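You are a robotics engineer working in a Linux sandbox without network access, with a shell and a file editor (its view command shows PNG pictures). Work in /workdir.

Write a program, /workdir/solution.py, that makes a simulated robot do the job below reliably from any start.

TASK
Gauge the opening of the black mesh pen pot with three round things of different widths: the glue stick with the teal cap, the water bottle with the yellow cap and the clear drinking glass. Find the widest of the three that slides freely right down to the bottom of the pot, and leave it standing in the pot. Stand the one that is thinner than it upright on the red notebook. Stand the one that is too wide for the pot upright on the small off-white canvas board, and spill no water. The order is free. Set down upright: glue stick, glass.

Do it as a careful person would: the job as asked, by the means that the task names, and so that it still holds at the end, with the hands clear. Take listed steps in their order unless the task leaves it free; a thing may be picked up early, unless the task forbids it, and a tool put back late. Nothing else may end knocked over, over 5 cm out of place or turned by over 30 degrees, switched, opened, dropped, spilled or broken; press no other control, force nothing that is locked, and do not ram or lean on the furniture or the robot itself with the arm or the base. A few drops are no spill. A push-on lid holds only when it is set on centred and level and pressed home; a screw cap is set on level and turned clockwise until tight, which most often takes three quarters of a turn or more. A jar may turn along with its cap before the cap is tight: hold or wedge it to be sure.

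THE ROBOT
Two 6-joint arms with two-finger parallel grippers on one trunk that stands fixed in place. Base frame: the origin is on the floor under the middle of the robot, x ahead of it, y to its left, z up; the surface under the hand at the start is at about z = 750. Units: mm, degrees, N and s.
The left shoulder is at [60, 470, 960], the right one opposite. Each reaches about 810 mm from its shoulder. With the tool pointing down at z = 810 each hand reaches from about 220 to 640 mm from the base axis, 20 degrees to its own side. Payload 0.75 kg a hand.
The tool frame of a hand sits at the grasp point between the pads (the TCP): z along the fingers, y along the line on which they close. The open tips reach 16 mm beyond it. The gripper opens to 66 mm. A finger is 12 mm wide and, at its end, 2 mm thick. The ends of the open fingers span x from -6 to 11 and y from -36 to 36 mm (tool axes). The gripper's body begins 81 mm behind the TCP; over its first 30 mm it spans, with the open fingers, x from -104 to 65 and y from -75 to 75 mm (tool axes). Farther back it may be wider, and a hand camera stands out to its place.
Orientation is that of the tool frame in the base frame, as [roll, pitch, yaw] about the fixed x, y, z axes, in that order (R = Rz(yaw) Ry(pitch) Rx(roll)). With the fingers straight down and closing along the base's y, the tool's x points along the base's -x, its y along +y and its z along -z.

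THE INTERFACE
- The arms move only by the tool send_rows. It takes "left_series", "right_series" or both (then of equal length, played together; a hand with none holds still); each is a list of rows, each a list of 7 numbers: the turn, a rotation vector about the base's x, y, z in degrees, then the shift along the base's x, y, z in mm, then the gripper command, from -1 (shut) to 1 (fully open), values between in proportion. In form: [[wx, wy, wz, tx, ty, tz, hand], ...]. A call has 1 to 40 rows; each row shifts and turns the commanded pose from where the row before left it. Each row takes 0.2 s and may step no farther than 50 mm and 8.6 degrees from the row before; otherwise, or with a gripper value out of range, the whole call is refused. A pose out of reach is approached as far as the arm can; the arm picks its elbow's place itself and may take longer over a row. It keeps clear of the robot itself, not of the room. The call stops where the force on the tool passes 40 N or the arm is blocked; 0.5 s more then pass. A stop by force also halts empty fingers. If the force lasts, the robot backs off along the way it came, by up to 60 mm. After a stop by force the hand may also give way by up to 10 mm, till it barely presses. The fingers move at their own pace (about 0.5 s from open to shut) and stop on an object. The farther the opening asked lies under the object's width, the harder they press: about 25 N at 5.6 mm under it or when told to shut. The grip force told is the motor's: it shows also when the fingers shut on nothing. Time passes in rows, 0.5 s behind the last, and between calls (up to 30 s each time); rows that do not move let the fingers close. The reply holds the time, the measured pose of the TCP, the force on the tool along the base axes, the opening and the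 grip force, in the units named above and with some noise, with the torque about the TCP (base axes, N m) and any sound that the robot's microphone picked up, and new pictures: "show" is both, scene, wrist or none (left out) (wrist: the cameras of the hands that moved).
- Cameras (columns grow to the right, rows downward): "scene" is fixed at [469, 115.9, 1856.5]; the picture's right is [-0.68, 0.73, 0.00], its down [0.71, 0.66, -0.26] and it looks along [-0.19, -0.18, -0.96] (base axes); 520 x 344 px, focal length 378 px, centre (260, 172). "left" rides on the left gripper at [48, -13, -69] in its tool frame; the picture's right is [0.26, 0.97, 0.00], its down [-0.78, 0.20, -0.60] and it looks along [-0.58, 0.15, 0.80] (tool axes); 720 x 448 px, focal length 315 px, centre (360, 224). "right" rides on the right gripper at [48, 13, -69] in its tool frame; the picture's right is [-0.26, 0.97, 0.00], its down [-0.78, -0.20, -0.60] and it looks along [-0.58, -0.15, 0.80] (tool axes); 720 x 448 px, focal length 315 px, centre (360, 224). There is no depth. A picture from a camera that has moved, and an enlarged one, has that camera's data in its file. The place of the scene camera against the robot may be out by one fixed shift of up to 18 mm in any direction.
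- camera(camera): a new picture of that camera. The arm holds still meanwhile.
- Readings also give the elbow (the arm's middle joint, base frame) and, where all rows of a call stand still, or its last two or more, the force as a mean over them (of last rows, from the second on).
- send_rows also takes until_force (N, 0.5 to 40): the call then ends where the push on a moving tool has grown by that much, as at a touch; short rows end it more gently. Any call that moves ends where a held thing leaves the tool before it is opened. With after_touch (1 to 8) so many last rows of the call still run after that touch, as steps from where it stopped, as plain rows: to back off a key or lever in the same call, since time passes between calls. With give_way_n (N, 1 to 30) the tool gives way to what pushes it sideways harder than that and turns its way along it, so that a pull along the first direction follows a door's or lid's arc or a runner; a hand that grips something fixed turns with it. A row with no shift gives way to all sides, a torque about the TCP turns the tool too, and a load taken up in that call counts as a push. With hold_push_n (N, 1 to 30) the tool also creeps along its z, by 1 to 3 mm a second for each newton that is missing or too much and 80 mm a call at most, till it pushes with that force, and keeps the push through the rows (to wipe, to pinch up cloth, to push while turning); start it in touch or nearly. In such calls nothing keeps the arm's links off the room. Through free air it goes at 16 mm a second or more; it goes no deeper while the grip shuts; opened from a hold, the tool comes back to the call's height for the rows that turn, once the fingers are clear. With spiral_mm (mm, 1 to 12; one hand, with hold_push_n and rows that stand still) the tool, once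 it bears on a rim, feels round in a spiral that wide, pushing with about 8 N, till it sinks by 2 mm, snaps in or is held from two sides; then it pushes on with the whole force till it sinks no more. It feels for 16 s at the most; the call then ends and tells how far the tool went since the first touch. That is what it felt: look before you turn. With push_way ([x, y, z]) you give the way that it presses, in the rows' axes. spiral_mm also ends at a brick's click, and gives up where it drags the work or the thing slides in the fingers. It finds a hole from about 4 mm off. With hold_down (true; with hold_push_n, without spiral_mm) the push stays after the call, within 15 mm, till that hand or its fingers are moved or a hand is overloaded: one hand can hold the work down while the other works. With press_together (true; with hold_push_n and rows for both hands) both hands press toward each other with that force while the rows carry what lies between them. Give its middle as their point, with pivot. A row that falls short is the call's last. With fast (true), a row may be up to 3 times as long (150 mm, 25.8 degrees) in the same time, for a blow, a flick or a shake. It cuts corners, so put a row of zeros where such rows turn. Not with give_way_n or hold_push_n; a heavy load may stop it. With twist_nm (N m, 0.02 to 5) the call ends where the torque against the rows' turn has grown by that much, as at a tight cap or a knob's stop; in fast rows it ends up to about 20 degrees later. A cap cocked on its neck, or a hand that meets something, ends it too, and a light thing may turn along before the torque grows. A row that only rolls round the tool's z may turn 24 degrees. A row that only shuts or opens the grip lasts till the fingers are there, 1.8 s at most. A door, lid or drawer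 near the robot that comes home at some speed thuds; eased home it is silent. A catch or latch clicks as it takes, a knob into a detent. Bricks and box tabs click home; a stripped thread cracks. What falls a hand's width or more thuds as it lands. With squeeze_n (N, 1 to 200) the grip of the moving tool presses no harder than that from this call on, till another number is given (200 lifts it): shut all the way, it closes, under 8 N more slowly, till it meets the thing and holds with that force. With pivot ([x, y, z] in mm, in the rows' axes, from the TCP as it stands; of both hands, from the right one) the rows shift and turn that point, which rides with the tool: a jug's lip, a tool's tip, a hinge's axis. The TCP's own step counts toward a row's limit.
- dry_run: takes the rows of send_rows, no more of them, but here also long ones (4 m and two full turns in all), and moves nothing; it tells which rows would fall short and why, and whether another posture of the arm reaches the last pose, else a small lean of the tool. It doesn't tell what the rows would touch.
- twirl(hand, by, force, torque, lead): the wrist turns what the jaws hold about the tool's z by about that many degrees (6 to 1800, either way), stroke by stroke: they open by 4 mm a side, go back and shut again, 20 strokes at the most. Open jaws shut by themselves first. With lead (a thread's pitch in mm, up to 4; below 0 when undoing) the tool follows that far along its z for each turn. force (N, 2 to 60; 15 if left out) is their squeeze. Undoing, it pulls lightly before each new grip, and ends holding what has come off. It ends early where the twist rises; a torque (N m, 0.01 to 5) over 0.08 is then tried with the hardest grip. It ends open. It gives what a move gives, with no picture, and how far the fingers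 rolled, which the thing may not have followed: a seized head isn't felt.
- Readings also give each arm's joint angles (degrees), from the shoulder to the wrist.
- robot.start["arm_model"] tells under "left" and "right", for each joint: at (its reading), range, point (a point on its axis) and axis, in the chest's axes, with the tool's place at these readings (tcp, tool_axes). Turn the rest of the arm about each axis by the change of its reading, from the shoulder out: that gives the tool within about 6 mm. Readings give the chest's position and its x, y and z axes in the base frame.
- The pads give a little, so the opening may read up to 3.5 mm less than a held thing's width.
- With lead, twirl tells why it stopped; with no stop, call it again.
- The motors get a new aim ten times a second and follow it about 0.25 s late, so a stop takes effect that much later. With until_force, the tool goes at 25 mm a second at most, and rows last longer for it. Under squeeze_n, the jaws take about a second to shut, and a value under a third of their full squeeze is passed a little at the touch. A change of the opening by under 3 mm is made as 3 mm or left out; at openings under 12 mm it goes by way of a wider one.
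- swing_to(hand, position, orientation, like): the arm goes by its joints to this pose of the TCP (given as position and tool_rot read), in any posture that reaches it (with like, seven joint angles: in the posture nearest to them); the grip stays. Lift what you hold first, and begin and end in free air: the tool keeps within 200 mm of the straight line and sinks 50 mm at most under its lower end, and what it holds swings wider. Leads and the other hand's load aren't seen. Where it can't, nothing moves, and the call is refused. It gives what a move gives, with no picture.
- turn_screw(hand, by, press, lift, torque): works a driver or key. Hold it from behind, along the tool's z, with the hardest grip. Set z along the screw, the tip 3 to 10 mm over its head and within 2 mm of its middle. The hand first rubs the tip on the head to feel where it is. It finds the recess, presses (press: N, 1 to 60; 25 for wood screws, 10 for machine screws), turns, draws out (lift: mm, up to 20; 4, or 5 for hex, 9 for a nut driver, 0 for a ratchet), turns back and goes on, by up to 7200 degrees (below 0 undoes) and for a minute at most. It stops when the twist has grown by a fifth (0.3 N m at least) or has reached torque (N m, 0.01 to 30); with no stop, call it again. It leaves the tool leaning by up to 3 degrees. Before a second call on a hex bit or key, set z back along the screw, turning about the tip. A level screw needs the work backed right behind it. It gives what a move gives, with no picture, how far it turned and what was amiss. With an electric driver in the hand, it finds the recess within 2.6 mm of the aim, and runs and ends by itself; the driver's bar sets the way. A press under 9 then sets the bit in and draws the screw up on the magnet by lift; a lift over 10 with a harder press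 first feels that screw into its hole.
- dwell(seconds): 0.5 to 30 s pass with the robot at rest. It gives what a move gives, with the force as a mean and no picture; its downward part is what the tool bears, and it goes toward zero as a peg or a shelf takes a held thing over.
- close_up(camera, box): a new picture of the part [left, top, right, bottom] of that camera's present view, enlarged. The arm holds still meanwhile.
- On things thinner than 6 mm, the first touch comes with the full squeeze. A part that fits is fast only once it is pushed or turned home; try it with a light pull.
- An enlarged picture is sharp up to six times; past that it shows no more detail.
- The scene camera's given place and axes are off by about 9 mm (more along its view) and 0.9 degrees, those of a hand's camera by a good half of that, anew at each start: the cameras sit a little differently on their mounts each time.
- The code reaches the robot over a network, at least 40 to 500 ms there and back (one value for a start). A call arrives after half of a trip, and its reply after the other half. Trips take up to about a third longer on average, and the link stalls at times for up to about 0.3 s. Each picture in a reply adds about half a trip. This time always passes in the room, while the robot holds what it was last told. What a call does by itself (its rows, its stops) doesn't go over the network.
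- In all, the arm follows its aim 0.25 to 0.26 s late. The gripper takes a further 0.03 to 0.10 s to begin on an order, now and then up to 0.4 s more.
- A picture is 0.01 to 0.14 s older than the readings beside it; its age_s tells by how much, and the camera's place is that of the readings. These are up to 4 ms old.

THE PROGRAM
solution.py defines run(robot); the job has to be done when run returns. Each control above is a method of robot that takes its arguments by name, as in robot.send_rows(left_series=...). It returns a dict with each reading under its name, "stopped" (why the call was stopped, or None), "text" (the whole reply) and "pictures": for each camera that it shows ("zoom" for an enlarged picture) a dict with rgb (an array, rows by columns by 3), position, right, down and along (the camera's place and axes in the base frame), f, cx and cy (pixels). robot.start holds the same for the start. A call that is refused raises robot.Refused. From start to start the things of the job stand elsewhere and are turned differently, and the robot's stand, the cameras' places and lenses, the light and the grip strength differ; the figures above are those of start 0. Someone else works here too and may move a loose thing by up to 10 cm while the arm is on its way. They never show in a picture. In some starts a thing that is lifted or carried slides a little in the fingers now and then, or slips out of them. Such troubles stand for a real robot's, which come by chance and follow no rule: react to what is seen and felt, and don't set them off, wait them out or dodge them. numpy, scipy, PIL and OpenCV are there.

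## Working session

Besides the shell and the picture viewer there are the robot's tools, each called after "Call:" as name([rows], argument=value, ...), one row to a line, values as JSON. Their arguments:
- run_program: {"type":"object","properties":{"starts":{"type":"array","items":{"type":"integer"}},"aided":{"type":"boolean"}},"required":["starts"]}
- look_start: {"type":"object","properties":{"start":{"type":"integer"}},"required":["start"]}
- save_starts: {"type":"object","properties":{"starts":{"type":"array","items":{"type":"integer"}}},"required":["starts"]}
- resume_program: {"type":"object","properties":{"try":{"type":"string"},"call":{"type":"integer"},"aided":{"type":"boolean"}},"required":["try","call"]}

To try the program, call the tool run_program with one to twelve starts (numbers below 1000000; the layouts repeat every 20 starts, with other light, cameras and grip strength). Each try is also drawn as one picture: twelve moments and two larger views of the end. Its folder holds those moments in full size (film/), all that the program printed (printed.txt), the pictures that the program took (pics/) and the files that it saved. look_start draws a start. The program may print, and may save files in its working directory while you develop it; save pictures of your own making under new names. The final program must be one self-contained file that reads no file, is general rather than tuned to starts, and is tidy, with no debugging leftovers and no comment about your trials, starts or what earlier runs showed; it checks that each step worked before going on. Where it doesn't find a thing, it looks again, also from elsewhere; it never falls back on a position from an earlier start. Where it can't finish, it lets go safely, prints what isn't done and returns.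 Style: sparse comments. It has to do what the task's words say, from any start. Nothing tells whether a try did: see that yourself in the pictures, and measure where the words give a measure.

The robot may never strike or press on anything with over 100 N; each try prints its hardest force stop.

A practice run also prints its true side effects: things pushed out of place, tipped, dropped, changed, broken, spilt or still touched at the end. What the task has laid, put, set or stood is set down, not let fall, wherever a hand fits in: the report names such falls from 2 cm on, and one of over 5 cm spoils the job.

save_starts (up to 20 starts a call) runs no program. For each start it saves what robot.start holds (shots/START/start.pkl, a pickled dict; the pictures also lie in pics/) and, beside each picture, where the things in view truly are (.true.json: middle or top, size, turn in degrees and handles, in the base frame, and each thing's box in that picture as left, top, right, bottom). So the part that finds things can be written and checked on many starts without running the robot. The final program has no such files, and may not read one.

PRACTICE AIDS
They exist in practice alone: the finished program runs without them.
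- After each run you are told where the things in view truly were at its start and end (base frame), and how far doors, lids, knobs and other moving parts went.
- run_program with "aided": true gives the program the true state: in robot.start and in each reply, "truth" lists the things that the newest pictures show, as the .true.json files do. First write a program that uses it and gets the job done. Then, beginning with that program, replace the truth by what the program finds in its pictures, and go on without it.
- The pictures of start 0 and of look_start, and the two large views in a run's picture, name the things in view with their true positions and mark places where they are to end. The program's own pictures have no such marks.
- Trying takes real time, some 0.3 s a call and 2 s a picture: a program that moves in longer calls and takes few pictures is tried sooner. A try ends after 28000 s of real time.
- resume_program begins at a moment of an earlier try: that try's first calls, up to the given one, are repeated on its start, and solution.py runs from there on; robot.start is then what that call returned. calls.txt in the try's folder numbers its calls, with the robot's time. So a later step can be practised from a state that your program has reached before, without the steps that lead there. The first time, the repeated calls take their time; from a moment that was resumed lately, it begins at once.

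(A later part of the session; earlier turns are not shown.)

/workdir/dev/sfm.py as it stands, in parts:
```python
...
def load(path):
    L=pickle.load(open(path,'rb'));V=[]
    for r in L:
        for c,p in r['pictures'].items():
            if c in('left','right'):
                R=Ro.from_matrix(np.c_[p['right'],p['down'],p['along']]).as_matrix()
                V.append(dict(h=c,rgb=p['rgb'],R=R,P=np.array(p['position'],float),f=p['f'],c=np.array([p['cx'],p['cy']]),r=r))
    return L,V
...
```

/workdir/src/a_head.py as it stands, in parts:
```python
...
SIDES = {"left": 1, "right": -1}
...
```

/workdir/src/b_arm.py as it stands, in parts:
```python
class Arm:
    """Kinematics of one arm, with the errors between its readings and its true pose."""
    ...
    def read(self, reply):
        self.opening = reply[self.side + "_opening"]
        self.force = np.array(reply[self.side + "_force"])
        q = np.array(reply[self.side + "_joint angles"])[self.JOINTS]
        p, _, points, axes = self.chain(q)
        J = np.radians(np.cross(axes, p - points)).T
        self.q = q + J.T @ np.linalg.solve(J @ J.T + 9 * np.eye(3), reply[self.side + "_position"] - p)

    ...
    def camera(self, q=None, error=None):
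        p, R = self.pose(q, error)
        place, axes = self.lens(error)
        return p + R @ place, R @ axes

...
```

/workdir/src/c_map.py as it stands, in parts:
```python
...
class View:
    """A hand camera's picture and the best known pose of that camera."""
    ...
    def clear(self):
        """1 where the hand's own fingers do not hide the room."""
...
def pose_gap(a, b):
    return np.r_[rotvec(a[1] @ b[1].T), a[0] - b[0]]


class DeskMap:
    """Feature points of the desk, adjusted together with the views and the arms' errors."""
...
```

Call:
run_program(starts=[1,2,3,6,7,8,9,10,14,17], aided=true)

```text
start 1: the program ran to its end; ended at 37 s after 8 calls; force stops 0; side effects: none; picture: runs/008_start1/film.png
truly, at the start (base frame, mm): glue stick middle [402.0, 141.0, 798.0], turned 16.0 degrees; notebook middle [462.0, 358.0, 756.0], turned -114.0 degrees; water bottle middle [388.0, -14.0, 856.0], turned -161.0 degrees; pen pot middle [512.0, 24.0, 799.0], turned -110.0 degrees; brush water glass middle [511.0, -241.0, 796.0], turned -130.0 degrees; small canvas board middle [463.0, -389.0, 751.0], turned -100.0 degrees; lid middle [388.0, -14.0, 960.0], turned -161.0 degrees; white eraser middle [630.0, -305.0, 756.0], turned -65.0 degrees; clear ruler middle [665.0, -71.0, 764.0], turned 92.0 degrees; short yellow pencil middle [676.0, -51.0, 768.0], turned 71.0 degrees; green soft lead pencil middle [595.0, -450.0, 754.0], turned 86.0 degrees
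truly, at the end (base frame, mm): glue stick middle [402.0, 141.0, 798.0], turned 16.0 degrees; notebook middle [462.0, 358.0, 756.0], turned -114.0 degrees; water bottle middle [388.0, -14.0, 856.0], turned -161.0 degrees; pen pot middle [512.0, 24.0, 799.0], turned -110.0 degrees; brush water glass middle [511.0, -241.0, 796.0], turned -130.0 degrees; small canvas board middle [463.0, -389.0, 751.0], turned -100.0 degrees; lid middle [388.0, -14.0, 960.0], turned -161.0 degrees; art brush middle [615.0, 350.0, 755.0], turned -91.0 degrees; art brush middle [655.0, 350.0, 755.0], turned -88.0 degrees; white eraser middle [630.0, -305.0, 756.0], turned -65.0 degrees; lamp shade middle [734.0, -8.0, 1272.0], turned to -0.0 degrees (shut -50.0, open 50.0); clear ruler middle [665.0, -71.0, 764.0], turned 92.0 degrees; short yellow pencil middle [676.0, -51.0, 768.0], turned 71.0 degrees
truly, parts that move: lamp shade turns from -50 (shut) to 50 (open) degrees: -0 at the start, -0 to -0 on the way, -0 at the end
[ 0.  0. -0.  0.  0.  0.]
[ 0. -0.  0.  0. -0.  0.]
0 16 4.1 None [array([-0.4,  0.9, -1.7,  0.5,  1. , -0.4]), array([-0.1,  0.8, -1.1,  0.3,  0.3,  0. ])]
1 19 9.0 None [array([-1. , -0.3,  0.5,  0.9,  1.3, -0.8]), array([ 0. , -1.3,  2.3,  0.2, -0.8,  0. ])]
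2 9 11.9 None [array([-0.3,  0.2, -0. ,  0.2,  0.1,  0.3]), array([ 0.6,  1.9, -0.8, -0.6, -0.3,  0.1])]
3 16 16.3 None [array([ 0.3,  1.4, -1. , -0.6,  0.8, -0.8]), array([ 0.2, -1. , -0.5, -0.2,  1. , -1.5])]
4 28 23.0 None [array([ 0.4,  0.2, -1.1, -1.1,  0.8,  0.5]), array([-0.7,  0.7, -1.3,  0.7,  2.5,  1.2])]
5 10 26.2 None [array([ 0.6,  1.7, -0.5, -0.7, -0.2,  0. ]), array([-0.7, -0. ,  0.1,  0.1, -0. , -0.3])]
6 16 30.5 None [array([ 0.4, -1.5,  0.2, -1.3,  0.6,  0.5]), array([ 0.2,  1.3, -0.4, -0.2,  0.3, -0.9])]
7 25 36.7 None [array([-0.6,  0.7, -0.5,  0.8, -0.1, -0.7]), array([ 1. ,  1.3, -3.4, -1.5,  3.4,  1.1])]

start 2: the program ran to its end; ended at 37 s after 8 calls; force stops 0; side effects: none; picture: runs/008_start2/film.png
truly, at the start (base frame, mm): glue stick middle [447.0, 200.0, 798.0], turned -134.0 degrees; notebook middle [321.0, 336.0, 756.0], turned -175.0 degrees; water bottle middle [458.0, -67.0, 856.0], turned -80.0 degrees; pen pot middle [417.0, 100.0, 799.0], turned -104.0 degrees; brush water glass middle [443.0, -162.0, 796.0], turned -176.0 degrees; small canvas board middle [367.0, -397.0, 751.0], turned 71.0 degrees; lid middle [458.0, -67.0, 960.0], turned -80.0 degrees
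truly, at the end (base frame, mm): glue stick middle [447.0, 200.0, 798.0], turned -134.0 degrees; notebook middle [321.0, 336.0, 756.0], turned -175.0 degrees; water bottle middle [458.0, -67.0, 856.0], turned -80.0 degrees; pen pot middle [417.0, 100.0, 799.0], turned -104.0 degrees; brush water glass middle [443.0, -162.0, 796.0], turned -176.0 degrees; small canvas board middle [367.0, -397.0, 751.0], turned 71.0 degrees; lid middle [458.0, -67.0, 960.0], turned -80.0 degrees; white eraser middle [580.0, -255.0, 756.0], turned -65.0 degrees; art brush middle [565.0, 400.0, 755.0], turned -91.0 degrees; clear ruler middle [615.0, -21.0, 764.0], turned 92.0 degrees; art brush middle [605.0, 400.0, 755.0], turned -88.0 degrees; short yellow pencil middle [626.0, -1.0, 768.0], turned 71.0 degrees; green soft lead pencil middle [545.0, -400.0, 754.0], turned 86.0 degrees; drawing of the hut middle [655.0, 0.0, 763.0], its own corners [[760.0, -149.0, 763.0], [760.0, 148.0, 763.0], [550.0, 148.0, 763.0], [550.0, -149.0, 763.0]], 100% lying open; green writing pad middle [660.0, -2.0, 761.0], turned 93.0 degrees; left table drawer middle [465.0, 430.0, 647.0], slid to 0.0 (shut 0.0, open 320.0)
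truly, parts that move: left table drawer slides from 0 (shut) to 320 (open) mm: 0 at the start, 0 to 0 on the way, 0 at the end; right table drawer slides from 0 (shut) to 320 (open) mm: 0 at the start, 0 to 0 on the way, 0 at the end
[ 0. -0.  0.  0. -0.  0.]
[-0. -0.  0.  0. -0. -0.]
0 17 4.2 None [array([-0.4,  0.7, -1. ,  0.4,  0.4, -0.1]), array([-0.6,  0.8, -1.3,  0.6,  1.2, -0.7])]
1 19 9.1 None [array([-0.6, -0.2,  0.2,  0.6,  1.5, -0.2]), array([-0.1, -1.6,  2.7,  0.3, -1.6,  0.5])]
2 9 12.0 None [array([-0.6,  0. ,  0.3,  0.3, -0.3, -0.3]), array([ 0.6,  2.3, -1.5, -0.7,  0.2,  0.2])]
3 16 16.2 None [array([ 0.4,  0.8, -1.1, -0.4,  1. , -0.6]), array([ 0.1, -1.2, -0.3, -0.1,  0.7, -1.9])]
4 28 22.9 None [array([ 0.2,  0.5, -0.6, -0.5,  0.5, -0. ]), array([-0.8,  0.6, -1.2,  0.8,  2.5,  0.8])]
5 10 26.0 None [array([ 0.6,  1.9, -1.1, -1. ,  0.3,  0.5]), array([-0.7, -0. ,  0.4,  0.3, -0.2, -0.2])]
6 16 30.2 None [array([ 0.4, -1. ,  0.4, -1.3,  0.6,  0.4]), array([ 0.3,  0.8, -1.2, -0.3,  1.1, -0.5])]
7 25 36.3 None [array([-0.7,  0.3, -1.1,  1.5,  0. , -1.9]), array([ 0.6,  1. , -1.8, -0.9,  2. ,  0.3])]

start 3: the program ran to its end; ended at 35 s after 8 calls; force stops 0; side effects: none; picture: runs/008_start3/film.png
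truly, at the start (base frame, mm): glue stick middle [409.0, 149.0, 798.0], turned 41.0 degrees; notebook middle [428.0, 374.0, 756.0], turned -52.0 degrees; water bottle middle [409.0, -63.0, 856.0], turned -91.0 degrees; pen pot middle [456.0, 72.0, 799.0], turned -84.0 degrees; brush water glass middle [448.0, -194.0, 796.0], turned 5.0 degrees; small canvas board middle [366.0, -379.0, 751.0], turned 41.0 degrees; lid middle [409.0, -63.0, 960.0], turned -91.0 degrees; clear ruler middle [665.0, -71.0, 764.0], turned 92.0 degrees; art brush middle [615.0, 350.0, 755.0], turned -91.0 degrees
truly, at the end (base frame, mm): glue stick middle [409.0, 149.0, 798.0], turned 41.0 degrees; notebook middle [428.0, 374.0, 756.0], turned -52.0 degrees; water bottle middle [409.0, -63.0, 856.0], turned -91.0 degrees; pen pot middle [456.0, 72.0, 799.0], turned -84.0 degrees; brush water glass middle [448.0, -194.0, 796.0], turned 5.0 degrees; small canvas board middle [366.0, -379.0, 751.0], turned 41.0 degrees; lid middle [409.0, -63.0, 960.0], turned -91.0 degrees; art brush middle [615.0, 350.0, 755.0], turned -91.0 degrees; white eraser middle [630.0, -305.0, 756.0], turned -65.0 degrees; art brush middle [655.0, 350.0, 755.0], turned -88.0 degrees; clear ruler middle [665.0, -71.0, 764.0], turned 92.0 degrees; short yellow pencil middle [676.0, -51.0, 768.0], turned 71.0 degrees; lamp shade middle [734.0, -8.0, 1272.0], turned to -0.0 degrees (shut -50.0, open 50.0); left table drawer middle [515.0, 380.0, 647.0], slid to 0.0 (shut 0.0, open 320.0)
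truly, parts that move: left table drawer slides from 0 (shut) to 320 (open) mm: 0 at the start, 0 to 0 on the way, 0 at the end; lamp shade turns from -50 (shut) to 50 (open) degrees: -0 at the start, -0 to -0 on the way, -0 at the end
[-0. -0.  0.  0. -0. -0.]
[-0. -0.  0.  0. -0. -0.]
0 15 3.9 None [array([-0.2,  0.7, -1.3,  0.3,  0.6, -0.3]), array([-0.4,  0.9, -1.4,  0.4,  0.9, -0.2])]
1 19 8.6 None [array([-0.6, -0.2,  0.2,  0.8,  1.7, -0. ]), array([ 0.2, -1.6,  2.8,  0.2, -1.4,  0.1])]
2 9 11.4 None [array([-0.6,  0.2, -0.1, -0. , -0.1,  0.1]), array([ 0.6,  2.1, -1.3, -0.7,  0.1,  0.4])]
3 16 15.5 None [array([ 0.3,  1.2, -0.4, -0.3,  0.3, -0.9]), array([ 0.1, -0.8, -0.7,  0.1,  0.9, -2.1])]
4 28 22.1 None [array([ 0.4, -0. , -1. , -1.2,  1. , -0.1]), array([-1. ,  0.7, -1.2,  0.7,  2.6,  0.6])]
5 10 25.0 None [array([ 0.7,  1.9, -1. , -0.8,  0.2,  0.5]), array([-0.6,  0.2, -0.1,  0.2,  0.3,  0.2])]
6 16 29.1 None [array([ 0.6, -1.4,  0.1, -1.4,  0.5,  0.8]), array([ 0.3,  1. , -1.2, -0.4,  1. , -0.8])]
7 25 35.1 None [array([-0.6,  0.8, -0.6,  1. , -0. , -1.2]), array([ 0.7,  1.1, -2. , -1.3,  2.3,  0.7])]

start 6: the program ran to its end; ended at 38 s after 8 calls; force stops 0; side effects: none; picture: runs/008_start6/film.png
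truly, at the start (base frame, mm): glue stick middle [314.0, 208.0, 798.0], turned -47.0 degrees; notebook middle [318.0, 358.0, 756.0], turned -82.0 degrees; water bottle middle [354.0, -47.0, 856.0], turned -104.0 degrees; pen pot middle [415.0, 109.0, 799.0], turned -25.0 degrees; brush water glass middle [253.0, -44.0, 796.0], turned 162.0 degrees; small canvas board middle [391.0, -251.0, 751.0], turned -120.0 degrees; lid middle [354.0, -47.0, 960.0], turned -104.0 degrees; clear ruler middle [565.0, -21.0, 764.0], turned 92.0 degrees; short yellow pencil middle [576.0, -1.0, 768.0], turned 71.0 degrees; art brush middle [515.0, 400.0, 755.0], turned -91.0 degrees; white eraser middle [530.0, -255.0, 756.0], turned -65.0 degrees; drawing of the hut middle [605.0, 0.0, 763.0], its own corners [[710.0, -149.0, 763.0], [710.0, 148.0, 763.0], [500.0, 148.0, 763.0], [500.0, -149.0, 763.0]], 100% lying open; green writing pad middle [610.0, -2.0, 761.0], turned 93.0 degrees; art brush middle [555.0, 400.0, 755.0], turned -88.0 degrees
truly, at the end (base frame, mm): glue stick middle [314.0, 208.0, 798.0], turned -47.0 degrees; notebook middle [318.0, 358.0, 756.0], turned -82.0 degrees; water bottle middle [354.0, -47.0, 856.0], turned -104.0 degrees; pen pot middle [415.0, 109.0, 799.0], turned -25.0 degrees; brush water glass middle [253.0, -44.0, 796.0], turned 162.0 degrees; small canvas board middle [391.0, -251.0, 751.0], turned -120.0 degrees; lid middle [354.0, -47.0, 960.0], turned -104.0 degrees; art brush middle [515.0, 400.0, 755.0], turned -91.0 degrees; white eraser middle [530.0, -255.0, 756.0], turned -65.0 degrees; art brush middle [555.0, 400.0, 755.0], turned -88.0 degrees; clear ruler middle [565.0, -21.0, 764.0], turned 92.0 degrees; short yellow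 pencil middle [576.0, -1.0, 768.0], turned 71.0 degrees; drawing of the hut middle [605.0, 0.0, 763.0], its own corners [[710.0, -149.0, 763.0], [710.0, 148.0, 763.0], [500.0, 148.0, 763.0], [500.0, -149.0, 763.0]], 100% lying open; green soft lead pencil middle [495.0, -400.0, 754.0], turned 86.0 degrees; green writing pad middle [610.0, -2.0, 761.0], turned 93.0 degrees; blue lap board middle [618.0, -1.0, 755.0], turned 91.0 degrees
truly, parts that move: watercolour box lid turns from 0 (shut) to 115 (open) degrees: 115 at the start, 115 to 115 on the way, 115 at the end
[-0.  0. -0.  0.  0. -0.]
[-0.  0. -0. -0.  0. -0.]
0 19 4.7 None [array([-0.1,  0.6, -0.7,  0.2,  0.8, -0.2]), array([-0.7,  1.1, -1.9,  0.8,  1.7, -0.4])]
1 19 9.6 None [array([-1. ,  0.1,  0. ,  1.5,  1.5, -0.5]), array([ 0.2, -1.7,  3.2, -0.1, -2.2,  0. ])]
2 10 12.8 None [array([-0.4,  0.1,  0. , -0.2, -0.4, -0. ]), array([ 0.5,  2. , -1.1, -0.7,  0.1,  0.4])]
3 16 17.1 None [array([ 0.2,  0.9, -0.4, -0.3,  0.4, -0.6]), array([ 0.3, -1. , -0.6,  0.1,  0.7, -1.9])]
4 28 23.9 None [array([ 0.4, -0. , -0.7, -1. ,  0.6,  0.1]), array([-1.3,  0.9, -1.5,  1. ,  2.5,  0.5])]
5 10 27.0 None [array([ 0.7,  1.8, -0.8, -0.6, -0. ,  0.6]), array([-0.5, -0.3,  0.6,  0.1, -0.2, -0.3])]
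6 16 31.5 None [array([ 0.5, -1.4, -0.3, -1.3,  1.2,  0.2]), array([ 0.1,  0.8, -1. , -0.3,  1. , -0.8])]
7 25 37.6 None [array([-0.8,  0.9, -0.5,  1. , -0.3, -1. ]), array([ 0.7,  1. , -1.8, -0.9,  1.9,  0.6])]

start 7: the program ran to its end; ended at 38 s after 8 calls; force stops 0; side effects: none; picture: runs/008_start7/film.png
truly, at the start (base frame, mm): glue stick middle [533.0, 98.0, 798.0], turned -71.0 degrees; notebook middle [379.0, 387.0, 756.0], turned 100.0 degrees; water bottle middle [494.0, -101.0, 856.0], turned 12.0 degrees; pen pot middle [415.0, -2.0, 799.0], turned -99.0 degrees; brush water glass middle [445.0, -217.0, 796.0], turned 11.0 degrees; small canvas board middle [386.0, -408.0, 751.0], turned -157.0 degrees; lid middle [494.0, -101.0, 960.0], turned 12.0 degrees; lamp shade middle [684.0, -58.0, 1272.0], turned to -0.0 degrees (shut -50.0, open 50.0)
truly, at the end (base frame, mm): glue stick middle [533.0, 98.0, 798.0], turned -71.0 degrees; notebook middle [379.0, 387.0, 756.0], turned 100.0 degrees; water bottle middle [494.0, -101.0, 856.0], turned 12.0 degrees; pen pot middle [415.0, -2.0, 799.0], turned -99.0 degrees; brush water glass middle [445.0, -217.0, 796.0], turned 11.0 degrees; small canvas board middle [386.0, -408.0, 751.0], turned -157.0 degrees; lid middle [494.0, -101.0, 960.0], turned 12.0 degrees; art brush middle [565.0, 300.0, 755.0], turned -91.0 degrees; lamp shade middle [684.0, -58.0, 1272.0], turned to -0.0 degrees (shut -50.0, open 50.0); clear ruler middle [615.0, -121.0, 764.0], turned 92.0 degrees; art brush middle [605.0, 300.0, 755.0], turned -88.0 degrees; short yellow pencil middle [626.0, -101.0, 768.0], turned 71.0 degrees; drawing of the hut middle [655.0, -100.0, 763.0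], its own corners [[760.0, -249.0, 763.0], [760.0, 48.0, 763.0], [550.0, 48.0, 763.0], [550.0, -249.0, 763.0]], 100% lying open; white eraser middle [580.0, -355.0, 756.0], turned -65.0 degrees; green writing pad middle [660.0, -102.0, 761.0], turned 93.0 degrees; blue lap board middle [668.0, -101.0, 755.0], turned 91.0 degrees
truly, parts that move: lamp shade turns from -50 (shut) to 50 (open) degrees: -0 at the start, -0 to -0 on the way, -0 at the end; lamp arm turns from -25 (shut) to 45 (open) degrees: -0 at the start, -0 to -0 on the way, -0 at the end
[-0.  0. -0.  0.  0. -0.]
[-0. -0.  0.  0. -0. -0.]
0 17 4.3 None [array([ 0.6,  1.4, -1. , -0.6,  0.3,  0.2]), array([-0.4,  0.8, -1. ,  0.5,  0.8, -0.6])]
1 19 9.3 None [array([-0.8, -1. ,  0.9,  1.1,  1.2,  0.2]), array([ 0.2, -1.7,  3.1, -0.2, -1.6,  0.7])]
2 10 12.5 None [array([-0.7,  0.3, -0.4,  0.1,  0.3, -0.4]), array([ 0.7,  1.9, -1.4, -0.7, -0. ,  0.1])]
3 16 16.9 None [array([ 0.5,  1.3, -0.4, -0.6,  0.3, -0.5]), array([-0.2, -1. , -0.4,  0.1,  0.7, -1.8])]
4 28 23.8 None [array([ 0.3, -0.3, -0.7, -0.9,  0.9, -0.1]), array([-0.9,  0.8, -1.5,  0.8,  2.8,  0.6])]
5 10 27.0 None [array([ 0.8,  2.2, -1.1, -0.9,  0. ,  0.5]), array([-0.4, -0. ,  0.5,  0. , -0.2,  0.1])]
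6 16 31.4 None [array([ 0.5, -1.2, -0.5, -1.6,  1.3,  0.5]), array([ 0.3,  1. , -1.1, -0.6,  1. , -0.8])]
7 25 37.6 None [array([-0.8,  1.3, -0.9,  1. , -0.4, -1. ]), array([ 0.8,  1. , -1.9, -1.3,  2.3,  0.7])]

start 8: the program ran to its end; ended at 37 s after 8 calls; force stops 0; side effects: none; picture: runs/008_start8/film.png
truly, at the start (base frame, mm): glue stick middle [370.0, 64.0, 798.0], turned -143.0 degrees; notebook middle [348.0, 368.0, 756.0], turned -110.0 degrees; water bottle middle [309.0, -26.0, 856.0], turned 0.0 degrees; pen pot middle [415.0, 185.0, 799.0], turned 3.0 degrees; brush water glass middle [292.0, -124.0, 796.0], turned -117.0 degrees; small canvas board middle [373.0, -422.0, 751.0], turned 52.0 degrees; lid middle [309.0, -26.0, 960.0], turned 0.0 degrees; clear ruler middle [615.0, -71.0, 764.0], turned 92.0 degrees; short yellow pencil middle [626.0, -51.0, 768.0], turned 71.0 degrees; drawing of the hut middle [655.0, -50.0, 763.0], its own corners [[760.0, -198.0, 763.0], [760.0, 99.0, 763.0], [550.0, 98.0, 763.0], [550.0, -199.0, 763.0]], 100% lying open; white eraser middle [580.0, -305.0, 756.0], turned -65.0 degrees; green writing pad middle [660.0, -52.0, 761.0], turned 93.0 degrees; lamp shade middle [684.0, -8.0, 1272.0], turned to -0.0 degrees (shut -50.0, open 50.0); blue lap board middle [668.0, -51.0, 755.0], turned 91.0 degrees
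truly, at the end (base frame, mm): glue stick middle [370.0, 64.0, 798.0], turned -143.0 degrees; notebook middle [348.0, 368.0, 756.0], turned -110.0 degrees; water bottle middle [309.0, -26.0, 856.0], turned 0.0 degrees; pen pot middle [415.0, 185.0, 799.0], turned 3.0 degrees; brush water glass middle [292.0, -124.0, 796.0], turned -117.0 degrees; small canvas board middle [373.0, -422.0, 751.0], turned 52.0 degrees; lid middle [309.0, -26.0, 960.0], turned 0.0 degrees; art brush middle [565.0, 350.0, 755.0], turned -91.0 degrees; lamp shade middle [684.0, -8.0, 1272.0], turned to -0.0 degrees (shut -50.0, open 50.0); clear ruler middle [615.0, -71.0, 764.0], turned 92.0 degrees; white eraser middle [580.0, -305.0, 756.0], turned -65.0 degrees; art brush middle [605.0, 350.0, 755.0], turned -88.0 degrees; short yellow pencil middle [626.0, -51.0, 768.0], turned 71.0 degrees; drawing of the hut middle [655.0, -50.0, 763.0], its own corners [[760.0, -198.0, 763.0], [760.0, 99.0, 763.0], [550.0, 98.0, 763.0], [550.0, -199.0, 763.0]], 100% lying open; green writing pad middle [660.0, -52.0, 761.0], turned 93.0 degrees; blue lap board middle [668.0, -51.0, 755.0], turned 91.0 degrees
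truly, parts that move: lamp shade turns from -50 (shut) to 50 (open) degrees: -0 at the start, -0 to -0 on the way, -0 at the end; watercolour box lid turns from 0 (shut) to 115 (open) degrees: 115 at the start, 115 to 115 on the way, 115 at the end; lamp arm turns from -25 (shut) to 45 (open) degrees: -0 at the start, -0 to -0 on the way, -0 at the end
[-0. -0.  0.  0. -0. -0.]
[-0. -0.  0.  0. -0. -0.]
0 17 4.2 None [array([-0.4,  0.5, -0.9,  0.2,  0.8, -0.4]), array([-0.4,  0.8, -1.7,  0.5,  0.8, -0.4])]
1 19 9.1 None [array([-0.6,  0.2, -0. ,  1. ,  1.7, -0.3]), array([ 0.1, -1.2,  2.3,  0.3, -1. ,  0.3])]
2 9 12.0 None [array([-0.4,  0. ,  0.2,  0.2, -0.4, -0.1]), array([ 0.6,  2. , -1.2, -0.8,  0.1,  0.4])]
3 16 16.3 None [array([ 0.1,  0.6, -0.7, -0.3,  0.6, -0.8]), array([ 0.2, -1.4,  0.1, -0.1,  0.5, -1.4])]
4 28 23.0 None [array([ 0.2,  0.5, -0.9, -0.8,  1.1,  0. ]), array([-0.9,  1. , -1.8,  0.9,  2.7,  0.5])]
5 10 26.2 None [array([ 0.7,  2.1, -1.4, -0.7, -0.1,  0.6]), array([-0.3, -0. ,  0.1,  0.1, -0. ,  0.4])]
6 16 30.5 None [array([ 0.4, -1. ,  0.5, -1.4,  1. ,  0.4]), array([ 0.1,  1.1, -0.9, -0.4,  0.8, -0.9])]
7 25 36.6 None [array([-0.7,  0.2, -1.1,  1.3,  0. , -1.7]), array([ 0.7,  1. , -2.1, -1.2,  2.4,  0.4])]

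start 9: the program ran to its end; ended at 35 s after 8 calls; force stops 0; side effects: none; picture: runs/008_start9/film.png
truly, at the start (base frame, mm): glue stick middle [499.0, 117.0, 798.0], turned -86.0 degrees; notebook middle [374.0, 341.0, 756.0], turned -160.0 degrees; water bottle middle [379.0, 4.0, 856.0], turned 118.0 degrees; pen pot middle [411.0, 120.0, 799.0], turned 40.0 degrees; brush water glass middle [316.0, -211.0, 796.0], turned 29.0 degrees; small canvas board middle [346.0, -417.0, 751.0], turned 103.0 degrees; lid middle [379.0, 4.0, 960.0], turned 118.0 degrees; white eraser middle [580.0, -305.0, 756.0], turned -65.0 degrees; clear ruler middle [615.0, -71.0, 764.0], turned 92.0 degrees; short yellow pencil middle [626.0, -51.0, 768.0], turned 71.0 degrees; art brush middle [565.0, 350.0, 755.0], turned -91.0 degrees; drawing of the hut middle [655.0, -50.0, 763.0], its own corners [[760.0, -198.0, 763.0], [760.0, 99.0, 763.0], [550.0, 98.0, 763.0], [550.0, -199.0, 763.0]], 100% lying open; green writing pad middle [660.0, -52.0, 761.0], turned 93.0 degrees; art brush middle [605.0, 350.0, 755.0], turned -88.0 degrees
truly, at the end (base frame, mm): glue stick middle [499.0, 117.0, 798.0], turned -86.0 degrees; notebook middle [374.0, 341.0, 756.0], turned -160.0 degrees; water bottle middle [379.0, 4.0, 856.0], turned 118.0 degrees; pen pot middle [411.0, 120.0, 799.0], turned 40.0 degrees; brush water glass middle [316.0, -211.0, 796.0], turned 29.0 degrees; small canvas board middle [346.0, -417.0, 751.0], turned 103.0 degrees; lid middle [379.0, 4.0, 960.0], turned 118.0 degrees; art brush middle [565.0, 350.0, 755.0], turned -91.0 degrees; clear ruler middle [615.0, -71.0, 764.0], turned 92.0 degrees; white eraser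 middle [580.0, -305.0, 756.0], turned -65.0 degrees; art brush middle [605.0, 350.0, 755.0], turned -88.0 degrees; short yellow pencil middle [626.0, -51.0, 768.0], turned 71.0 degrees; drawing of the hut middle [655.0, -50.0, 763.0], its own corners [[760.0, -198.0, 763.0], [760.0, 99.0, 763.0], [550.0, 98.0, 763.0], [550.0, -199.0, 763.0]], 100% lying open; green writing pad middle [660.0, -52.0, 761.0], turned 93.0 degrees; blue lap board middle [668.0, -51.0, 755.0], turned 91.0 degrees
truly, parts that move: watercolour box lid turns from 0 (shut) to 115 (open) degrees: 115 at the start, 115 to 115 on the way, 115 at the end
[ 0.  0. -0. -0.  0.  0.]
[ 0. -0.  0.  0. -0.  0.]
0 15 3.8 None [array([-0.5,  1.1, -1.7,  0.6,  0.9, -0.5]), array([-0.2,  0.6, -1.1,  0.6,  0.6, -0.1])]
1 19 8.6 None [array([-0.9, -0.8,  0.9,  1.1,  1.1, -0.6]), array([ 0.2, -0.8,  1.6, -0.2, -0.6,  0.2])]
2 9 11.3 None [array([-0.3,  0.3, -0.1, -0.2, -0.2,  0. ]), array([ 0.4,  1.8, -1.1, -0.4, -0.1,  0.2])]
3 16 15.5 None [array([ 0.3,  1.1, -0.4, -0.2,  0.4, -0.7]), array([ 0.2, -1. , -0.3, -0.1,  0.9, -1.6])]
4 28 22.1 None [array([ 0.4, -0.3, -0.7, -1.1,  0.9,  0.1]), array([-1.1,  0.8, -1.1,  0.9,  2.3,  0.2])]
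5 10 25.1 None [array([ 0.4,  2.3, -1.2, -0.9,  0.1,  0.4]), array([-0.3,  0.1,  0. ,  0.2,  0.1,  0.4])]
6 16 29.3 None [array([ 0.5, -1.1,  0.5, -1.1,  0.6,  0.3]), array([ 0.3,  0.7, -0.7, -0.5,  0.8, -0.7])]
7 25 35.2 None [array([-0.6,  0.1, -1. ,  1. ,  0.2, -1.5]), array([ 0.6,  1.2, -2.2, -0.9,  2.4,  0.3])]

start 10: the program ran to its end; ended at 37 s after 8 calls; force stops 0; side effects: none; picture: runs/008_start10/film.png
truly, at the start (base frame, mm): glue stick middle [442.0, 101.0, 798.0], turned -86.0 degrees; notebook middle [364.0, 286.0, 756.0], turned -133.0 degrees; water bottle middle [409.0, -251.0, 856.0], turned -50.0 degrees; pen pot middle [342.0, -30.0, 799.0], turned -162.0 degrees; brush water glass middle [294.0, -228.0, 796.0], turned 154.0 degrees; small canvas board middle [321.0, -422.0, 751.0], turned 158.0 degrees; lid middle [409.0, -251.0, 960.0], turned -50.0 degrees; white eraser middle [580.0, -355.0, 756.0], turned -65.0 degrees; clear ruler middle [615.0, -121.0, 764.0], turned 92.0 degrees; art brush middle [565.0, 300.0, 755.0], turned -91.0 degrees; short yellow pencil middle [626.0, -101.0, 768.0], turned 71.0 degrees; green soft lead pencil middle [545.0, -500.0, 754.0], turned 86.0 degrees; art brush middle [605.0, 300.0, 755.0], turned -88.0 degrees; drawing of the hut middle [655.0, -100.0, 763.0], its own corners [[760.0, -248.0, 763.0], [760.0, 49.0, 763.0], [550.0, 48.0, 763.0], [550.0, -249.0, 763.0]], 100% lying open; lamp shade middle [684.0, -58.0, 1272.0], turned to -0.0 degrees (shut -50.0, open 50.0); green writing pad middle [660.0, -102.0, 761.0], turned 93.0 degrees
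truly, at the end (base frame, mm): glue stick middle [442.0, 101.0, 798.0], turned -86.0 degrees; notebook middle [364.0, 286.0, 756.0], turned -133.0 degrees; water bottle middle [409.0, -251.0, 856.0], turned -50.0 degrees; pen pot middle [342.0, -30.0, 799.0], turned -162.0 degrees; brush water glass middle [294.0, -228.0, 796.0], turned 154.0 degrees; small canvas board middle [321.0, -422.0, 751.0], turned 158.0 degrees; lid middle [409.0, -251.0, 960.0], turned -50.0 degrees; art brush middle [565.0, 300.0, 755.0], turned -91.0 degrees; lamp shade middle [684.0, -58.0, 1272.0], turned to -0.0 degrees (shut -50.0, open 50.0); clear ruler middle [615.0, -121.0, 764.0], turned 92.0 degrees; short yellow pencil middle [626.0, -101.0, 768.0], turned 71.0 degrees; art brush middle [605.0, 300.0, 755.0], turned -88.0 degrees; drawing of the hut middle [655.0, -100.0, 763.0], its own corners [[760.0, -248.0, 763.0], [760.0, 49.0, 763.0], [550.0, 48.0, 763.0], [550.0, -249.0, 763.0]], 100% lying open; white eraser middle [580.0, -355.0, 756.0], turned -65.0 degrees; green writing pad middle [660.0, -102.0, 761.0], turned 93.0 degrees; blue lap board middle [668.0, -101.0, 755.0], turned 91.0 degrees
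truly, parts that move: lamp shade turns from -50 (shut) to 50 (open) degrees: -0 at the start, -0 to -0 on the way, -0 at the end; watercolour box lid turns from 0 (shut) to 115 (open) degrees: 115 at the start, 115 to 115 on the way, 115 at the end; lamp arm turns from -25 (shut) to 45 (open) degrees: -0 at the start, -0 to -0 on the way, -0 at the end
[-0.  0. -0. -0.  0. -0.]
[-0. -0.  0.  0. -0. -0.]
0 18 4.4 None [array([-0.4,  0.8, -1.7,  0.5,  1. , -0.2]), array([ 0. ,  1.1, -1.1,  0.2,  0. ,  0.2])]
1 19 9.3 None [array([-0.8, -0.4,  0.5,  0.9,  1.6, -0.4]), array([ 0.3, -1.5,  2.6,  0.1, -0.9,  0.2])]
2 9 12.2 None [array([-0.5,  0.2, -0. ,  0.1, -0.2, -0.3]), array([ 0.5,  2.2, -1.5, -0.5,  0.2,  0.6])]
3 16 16.5 None [array([ 0.4,  1.4, -0.7, -0.5,  0.6, -0.4]), array([ 0.3, -1.2,  0.2, -0.5,  0.5, -1.5])]
4 28 23.2 None [array([ 0.3, -0.3, -0.7, -1.1,  0.8, -0.3]), array([-0.8,  0.9, -1.6,  0.5,  2.6,  0.8])]
5 10 26.3 None [array([ 0.6,  2. , -0.9, -0.5, -0.2,  0.6]), array([-0.6,  0.2,  0. ,  0.4,  0.1,  0. ])]
6 16 30.6 None [array([ 0.3, -1.5, -0. , -1.5,  1.2,  0.4]), array([ 0.5,  0.6, -0.8, -0.6,  0.8, -0.6])]
7 25 36.7 None [array([-0.5,  1.3, -1. ,  0.9,  0.1, -1.1]), array([ 0.5,  1.1, -1.8, -0.9,  2. ,  0.4])]

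start 14: the program ran to its end; ended at 36 s after 8 calls; force stops 0; side effects: none; picture: runs/008_start14/film.png
truly, at the start (base frame, mm): glue stick middle [350.0, 85.0, 798.0], turned 138.0 degrees; notebook middle [484.0, 283.0, 756.0], turned -92.0 degrees; water bottle middle [515.0, -156.0, 856.0], turned -178.0 degrees; pen pot middle [471.0, 27.0, 799.0], turned 15.0 degrees; brush water glass middle [428.0, -102.0, 796.0], turned -93.0 degrees; small canvas board middle [467.0, -439.0, 751.0], turned 126.0 degrees; lid middle [515.0, -156.0, 960.0], turned -178.0 degrees; white eraser middle [630.0, -305.0, 756.0], turned -65.0 degrees; clear ruler middle [665.0, -71.0, 764.0], turned 92.0 degrees; short yellow pencil middle [676.0, -51.0, 768.0], turned 71.0 degrees
truly, at the end (base frame, mm): glue stick middle [350.0, 85.0, 798.0], turned 138.0 degrees; notebook middle [484.0, 283.0, 756.0], turned -92.0 degrees; water bottle middle [515.0, -156.0, 856.0], turned -178.0 degrees; pen pot middle [471.0, 27.0, 799.0], turned 15.0 degrees; brush water glass middle [428.0, -102.0, 796.0], turned -93.0 degrees; small canvas board middle [467.0, -439.0, 751.0], turned 126.0 degrees; lid middle [515.0, -156.0, 960.0], turned -178.0 degrees; art brush middle [615.0, 350.0, 755.0], turned -91.0 degrees; art brush middle [655.0, 350.0, 755.0], turned -88.0 degrees; white eraser middle [630.0, -305.0, 756.0], turned -65.0 degrees; clear ruler middle [665.0, -71.0, 764.0], turned 92.0 degrees; lamp shade middle [734.0, -8.0, 1272.0], turned to -0.0 degrees (shut -50.0, open 50.0); short yellow pencil middle [676.0, -51.0, 768.0], turned 71.0 degrees
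truly, parts that move: lamp shade turns from -50 (shut) to 50 (open) degrees: -0 at the start, -0 to -0 on the way, -0 at the end
[ 0. -0.  0. -0. -0.  0.]
[-0.  0. -0.  0.  0. -0.]
0 18 4.4 None [array([-0.3,  0.9, -1.7,  0.5,  1. , -0.3]), array([-0.2,  0.9, -1.3,  0.5,  0.5, -0.2])]
1 19 9.2 None [array([-0.9, -0.2,  0.2,  1. ,  1.7, -0.7]), array([-0. , -1.7,  3. , -0. , -1.5,  0.2])]
2 9 12.0 None [array([-0.6, -0.2,  0.4,  0.3, -0.2,  0.2]), array([ 0.6,  2.1, -1.1, -0.5,  0. ,  0.3])]
3 16 16.2 None [array([ 0.2,  1.1, -1.3, -0.4,  1. , -1.1]), array([ 0.2, -1.1, -0.4, -0.2,  1. , -1.8])]
4 28 22.8 None [array([ 0.2,  0.3, -0.4, -0.8,  0.6,  0.3]), array([-0.7,  1. , -1.7,  0.6,  2.8,  1.2])]
5 10 25.8 None [array([ 0.7,  2.1, -1.2, -0.7, -0.1,  0.5]), array([-0.6,  0. ,  0.1,  0.1,  0.1, -0.3])]
6 16 30.0 None [array([ 0.6, -1.5,  0.4, -1.5,  0.9,  0.3]), array([ 0.3,  1.1, -0.6, -0.3,  0.4, -0.5])]
7 25 36.0 None [array([-0.8,  0.8, -0.9,  1.3, -0.3, -1.7]), array([ 0.8,  1.3, -2.9, -1.5,  3.1,  0.6])]

start 17: the program ran to its end; ended at 38 s after 8 calls; force stops 0; side effects: none; picture: runs/008_start17/film.png
truly, at the start (base frame, mm): glue stick middle [333.0, 31.0, 798.0], turned -16.0 degrees; notebook middle [356.0, 333.0, 756.0], turned 19.0 degrees; water bottle middle [454.0, -52.0, 856.0], turned 43.0 degrees; pen pot middle [467.0, 112.0, 799.0], turned -62.0 degrees; brush water glass middle [317.0, -70.0, 796.0], turned -112.0 degrees; small canvas board middle [410.0, -349.0, 751.0], turned -172.0 degrees; lid middle [454.0, -52.0, 960.0], turned 43.0 degrees; art brush middle [565.0, 350.0, 755.0], turned -91.0 degrees; short yellow pencil middle [626.0, -51.0, 768.0], turned 71.0 degrees; clear ruler middle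 [615.0, -71.0, 764.0], turned 92.0 degrees; art brush middle [605.0, 350.0, 755.0], turned -88.0 degrees
truly, at the end (base frame, mm): glue stick middle [333.0, 31.0, 798.0], turned -16.0 degrees; notebook middle [356.0, 333.0, 756.0], turned 19.0 degrees; water bottle middle [454.0, -52.0, 856.0], turned 43.0 degrees; pen pot middle [467.0, 112.0, 799.0], turned -62.0 degrees; brush water glass middle [317.0, -70.0, 796.0], turned -112.0 degrees; small canvas board middle [410.0, -349.0, 751.0], turned -172.0 degrees; lid middle [454.0, -52.0, 960.0], turned 43.0 degrees; art brush middle [565.0, 350.0, 755.0], turned -91.0 degrees; art brush middle [605.0, 350.0, 755.0], turned -88.0 degrees; clear ruler middle [615.0, -71.0, 764.0], turned 92.0 degrees; white eraser middle [580.0, -305.0, 756.0], turned -65.0 degrees; short yellow pencil middle [626.0, -51.0, 768.0], turned 71.0 degrees; drawing of the hut middle [655.0, -50.0, 763.0], its own corners [[760.0, -198.0, 763.0], [760.0, 99.0, 763.0], [550.0, 98.0, 763.0], [550.0, -199.0, 763.0]], 100% lying open; green writing pad middle [660.0, -52.0, 761.0], turned 93.0 degrees; blue lap board middle [668.0, -51.0, 755.0], turned 91.0 degrees
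[ 0.  0. -0.  0.  0.  0.]
[-0. -0.  0. -0. -0. -0.]
0 15 3.9 None [array([-0.6,  0.6, -1.3,  0.7,  0.7, -0.7]), array([-0.8,  0.8, -1.1,  0.6,  0.9, -0.7])]
1 19 8.9 None [array([-0.5, -0.2,  0.5,  0.8,  1.2, -0.1]), array([ 0. , -1.4,  2.3,  0.2, -1.4,  0.2])]
2 9 12.1 None [array([-0.7, -0.1,  0.3,  0.4, -0.3, -0.2]), array([ 0.6,  2.2, -1.4, -0.9,  0.3, -0.1])]
3 16 16.5 None [array([ 0.3,  0.8, -0.6, -0.4,  0.8, -0.7]), array([ 0.1, -1.1, -0.4,  0.2,  0.8, -1.6])]
4 28 23.4 None [array([ 0.1,  0.3, -0.8, -0.6,  0.7, -0.1]), array([-1. ,  0.5, -1.1,  0.8,  2.3,  0.4])]
5 10 26.6 None [array([ 0.7,  2.1, -1.3, -0.8,  0.2,  0.5]), array([-0.4,  0.1,  0.2,  0.1,  0.1,  0.2])]
6 16 31.1 None [array([ 0.5, -1.3,  0.1, -1.4,  0.9,  0.6]), array([ 0.3,  0.9, -0.7, -0.3,  0.5, -0.7])]
7 25 37.4 None [array([-0.8,  0.9, -0.8,  0.9, -0.2, -1.1]), array([ 0.6,  0.9, -1.9, -1.1,  2.3,  0.5])]
```

```bash
cd /workdir; cat > dev/off.py <<'E'
import sys,glob,pickle,time,os
import numpy as np
SRC=''.join(open(f).read() for f in sorted(glob.glob('/workdir/src/*.py')))
exec(compile(SRC,'SRC','exec'),globals())
np.set_printoptions(precision=1,suppress=True,linewidth=170)
def survey(path,cache=True):
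    L=pickle.load(open(path+'/log.pkl','rb'));st=L[0][2]
    arms={s:Arm(s,st) for s in SIDES};V=[]
    for n,k,r in L[1:]:
        if 'left_position' in r:
            for a in arms.values():a.read(r)
        for c,p in r['pictures'].items():
            if c in arms and len(V)<16:V.append(View(p,arms[c]))
    f=path+'/map.pkl'
    if cache and os.path.exists(f):
        d=pickle.load(open(f,'rb'));M=DeskMap.__new__(DeskMap);M.words,M.spots=d['w'],d['s'];M.views=V;M.arms=list(arms.values())
        for v,(P,R) in zip(V,d['v']):v.P,v.R=P,R
        for s in arms:arms[s].error=d[s]
    else:
        M=DeskMap(V,list(arms.values()))
        pickle.dump(dict(w=M.words,s=M.spots,v=[(v.P,v.R) for v in V],**{s:arms[s].error for s in arms}),open(f,'wb'))
    T={t['name']:np.array(t['centre']) for t in st.get('truth',[])}
    return L,arms,V,M,T
def sheet(ims,cols,name='v/a.png',scale=1):
    ims=[cv2.resize(np.ascontiguousarray(i),None,fx=scale,fy=scale,interpolation=cv2.INTER_AREA if scale<1 else cv2.INTER_CUBIC) for i in ims];h=max(i.shape[0] for i in ims);w=max(i.shape[1] for i in ims)
    o=np.zeros((h*-(-len(ims)//cols),w*cols,3),np.uint8)
    for k,i in enumerate(ims):
        if i.ndim==2:i=np.dstack([i]*3)
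        o[k//cols*h:k//cols*h+i.shape[0],k%cols*w:k%cols*w+i.shape[1]]=np.clip(i,0,255)
    cv2.imwrite('/workdir/'+name,o[...,::-1])
E
cat > dev/t1.py <<'E'
exec(open('/workdir/dev/off.py').read())
for p in sorted(glob.glob('runs/008_*')):
    t=time.time();L,arms,V,M,T=survey(p,False)
    g=np.array([pose_gap((v.P,v.R),v.arm.camera(v.q)) for v in V])
    print(p[5:],'%.0fs'%(time.time()-t),len(M.X),'minobs',np.bincount(M.seer,minlength=16).min(),'zmode',np.median(M.X[abs(M.X[:,2]-750)<6,2]).round(1),'gap rms',g.std(0).round(2).tolist(),'max',abs(g).max(0).round(1).tolist())
    for a in arms.values():print('    ',' '.join('%.1f'%x for x in a.error))
sheet([v.rgb*(.6+.4*v.clear[...,None])*1.3 for v in V],4,scale=.5)
E
python3 dev/t1.py
```

```text
008_start1 5s 296 minobs 4 zmode 750.1 gap rms [0.07, 0.06, 0.04, 0.23, 0.22, 0.32] max [0.1, 0.1, 0.1, 0.5, 0.6, 0.7]
     -1.2 -0.3 0.2 3.9 0.6 2.1 -0.3 0.0 -0.0 0.1 1.0 -0.5 -0.4 -0.1 -0.2 -1.1 -0.3 -2.5
     -0.6 -0.5 0.2 1.3 1.6 -0.9 0.0 0.0 -0.0 -0.1 -1.0 -0.2 -0.9 0.2 -0.0 3.0 -3.3 -3.1
008_start10 5s 402 minobs 1 zmode 750.1 gap rms [0.05, 0.06, 0.07, 0.22, 0.21, 0.25] max [0.1, 0.1, 0.2, 0.5, 0.3, 0.5]
     -0.8 -0.0 -0.2 3.2 1.7 0.7 -0.0 -0.0 -0.0 0.3 -0.3 0.0 0.4 -0.3 -0.1 1.0 1.0 2.6
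     1.4 -0.1 0.0 -4.7 1.1 -2.2 0.2 -0.0 0.1 -0.3 0.3 -0.1 -0.3 -0.1 -0.2 -4.0 0.1 -1.0
008_start14 5s 255 minobs 0 zmode 750.1 gap rms [0.08, 0.05, 0.06, 0.23, 0.22, 0.28] max [0.1, 0.1, 0.2, 0.5, 0.4, 0.6]
     -1.0 -0.1 -0.1 3.7 -0.1 1.3 -0.1 -0.0 -0.0 0.0 0.3 0.2 -0.2 0.2 -0.1 -0.9 0.3 -1.4
     -0.9 0.4 -0.4 1.8 1.1 0.6 -0.0 -0.1 -0.1 -0.0 -0.3 -0.2 -0.5 0.3 0.1 -7.8 -7.0 11.2
008_start17 5s 155 minobs 1 zmode 750.0 gap rms [0.09, 0.09, 0.08, 0.26, 0.25, 0.29] max [0.2, 0.2, 0.2, 0.5, 0.5, 0.8]
     0.4 0.5 -0.3 -0.4 0.3 1.3 -0.2 -0.0 0.1 -0.0 -0.3 -0.1 0.0 -0.2 -0.0 -1.1 -6.9 -6.5
     0.2 0.2 -0.3 -1.4 1.2 -1.4 0.1 -0.0 0.1 0.0 0.3 0.1 0.5 0.4 -0.1 8.6 0.5 -5.1
008_start2 5s 213 minobs 1 zmode 749.8 gap rms [0.18, 0.13, 0.1, 0.34, 0.4, 0.28] max [0.4, 0.3, 0.2, 0.8, 0.8, 0.6]
     0.9 0.7 -0.6 -1.1 -2.4 0.3 -0.1 -0.1 0.2 -0.1 -0.4 -0.3 -0.5 0.4 -0.0 -0.7 0.8 6.3
     0.2 -0.1 0.2 -3.1 0.9 -4.4 0.1 0.0 -0.1 0.1 0.4 -0.4 -0.4 0.1 -0.5 -0.6 5.3 9.4
008_start3 5s 339 minobs 8 zmode 750.1 gap rms [0.08, 0.05, 0.05, 0.21, 0.22, 0.24] max [0.2, 0.1, 0.1, 0.4, 0.5, 0.5]
     -0.6 0.1 -0.1 1.8 1.0 2.0 -0.1 -0.0 0.1 0.1 0.3 -0.0 -0.2 0.4 -0.2 5.4 1.2 1.4
     -0.0 0.1 0.1 0.0 0.9 -4.9 0.1 -0.0 0.1 -0.1 -0.3 0.2 0.7 -0.2 -0.4 7.3 1.4 -8.8
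008_start6 5s 173 minobs 0 zmode 750.0 gap rms [0.12, 0.07, 0.08, 0.32, 0.34, 0.3] max [0.2, 0.1, 0.2, 0.6, 0.6, 0.6]
     0.3 0.2 0.2 -2.2 2.0 2.3 -0.1 0.0 0.0 -0.0 -0.2 -0.3 0.9 0.1 -0.3 2.2 3.4 -0.1
     0.1 0.7 -0.1 0.4 1.3 0.4 -0.1 -0.0 0.1 0.0 0.2 0.2 -0.0 0.3 0.0 2.1 2.7 3.0
008_start7 4s 506 minobs 9 zmode 750.0 gap rms [0.06, 0.05, 0.05, 0.19, 0.28, 0.31] max [0.1, 0.1, 0.1, 0.4, 0.8, 0.6]
     -0.9 -0.2 0.3 1.8 0.8 -0.4 -0.1 -0.0 0.0 0.1 0.4 -0.3 0.0 0.3 0.0 6.5 0.2 -8.0
     -0.3 -0.1 0.3 1.5 -0.4 -2.0 -0.0 0.1 0.0 -0.1 -0.4 0.1 -0.3 0.4 -0.2 4.7 2.8 -5.5
008_start8 4s 318 minobs 0 zmode 750.1 gap rms [0.07, 0.06, 0.04, 0.19, 0.26, 0.29] max [0.2, 0.1, 0.1, 0.4, 0.5, 0.9]
     0.7 0.4 -0.5 -0.1 -1.8 -0.9 -0.1 -0.0 -0.0 -0.2 -0.1 0.1 -0.1 -0.4 0.1 -1.7 -0.1 -8.6
     -0.8 -0.0 -0.0 0.2 1.5 2.5 0.1 -0.0 0.1 0.2 0.1 0.1 0.3 0.2 0.2 -0.8 0.2 -1.1
008_start9 5s 360 minobs 6 zmode 749.9 gap rms [0.08, 0.09, 0.06, 0.39, 0.33, 0.37] max [0.2, 0.2, 0.1, 0.7, 0.7, 0.9]
     -0.3 0.6 -0.2 1.5 0.5 -1.4 -0.1 -0.0 -0.1 0.1 -0.7 0.3 -0.2 0.4 0.0 3.5 8.0 -1.7
     0.7 0.5 -0.1 -2.9 1.2 -2.4 0.1 -0.0 0.2 -0.1 0.7 0.5 0.0 -0.2 -0.2 -5.7 -5.3 9.9
```

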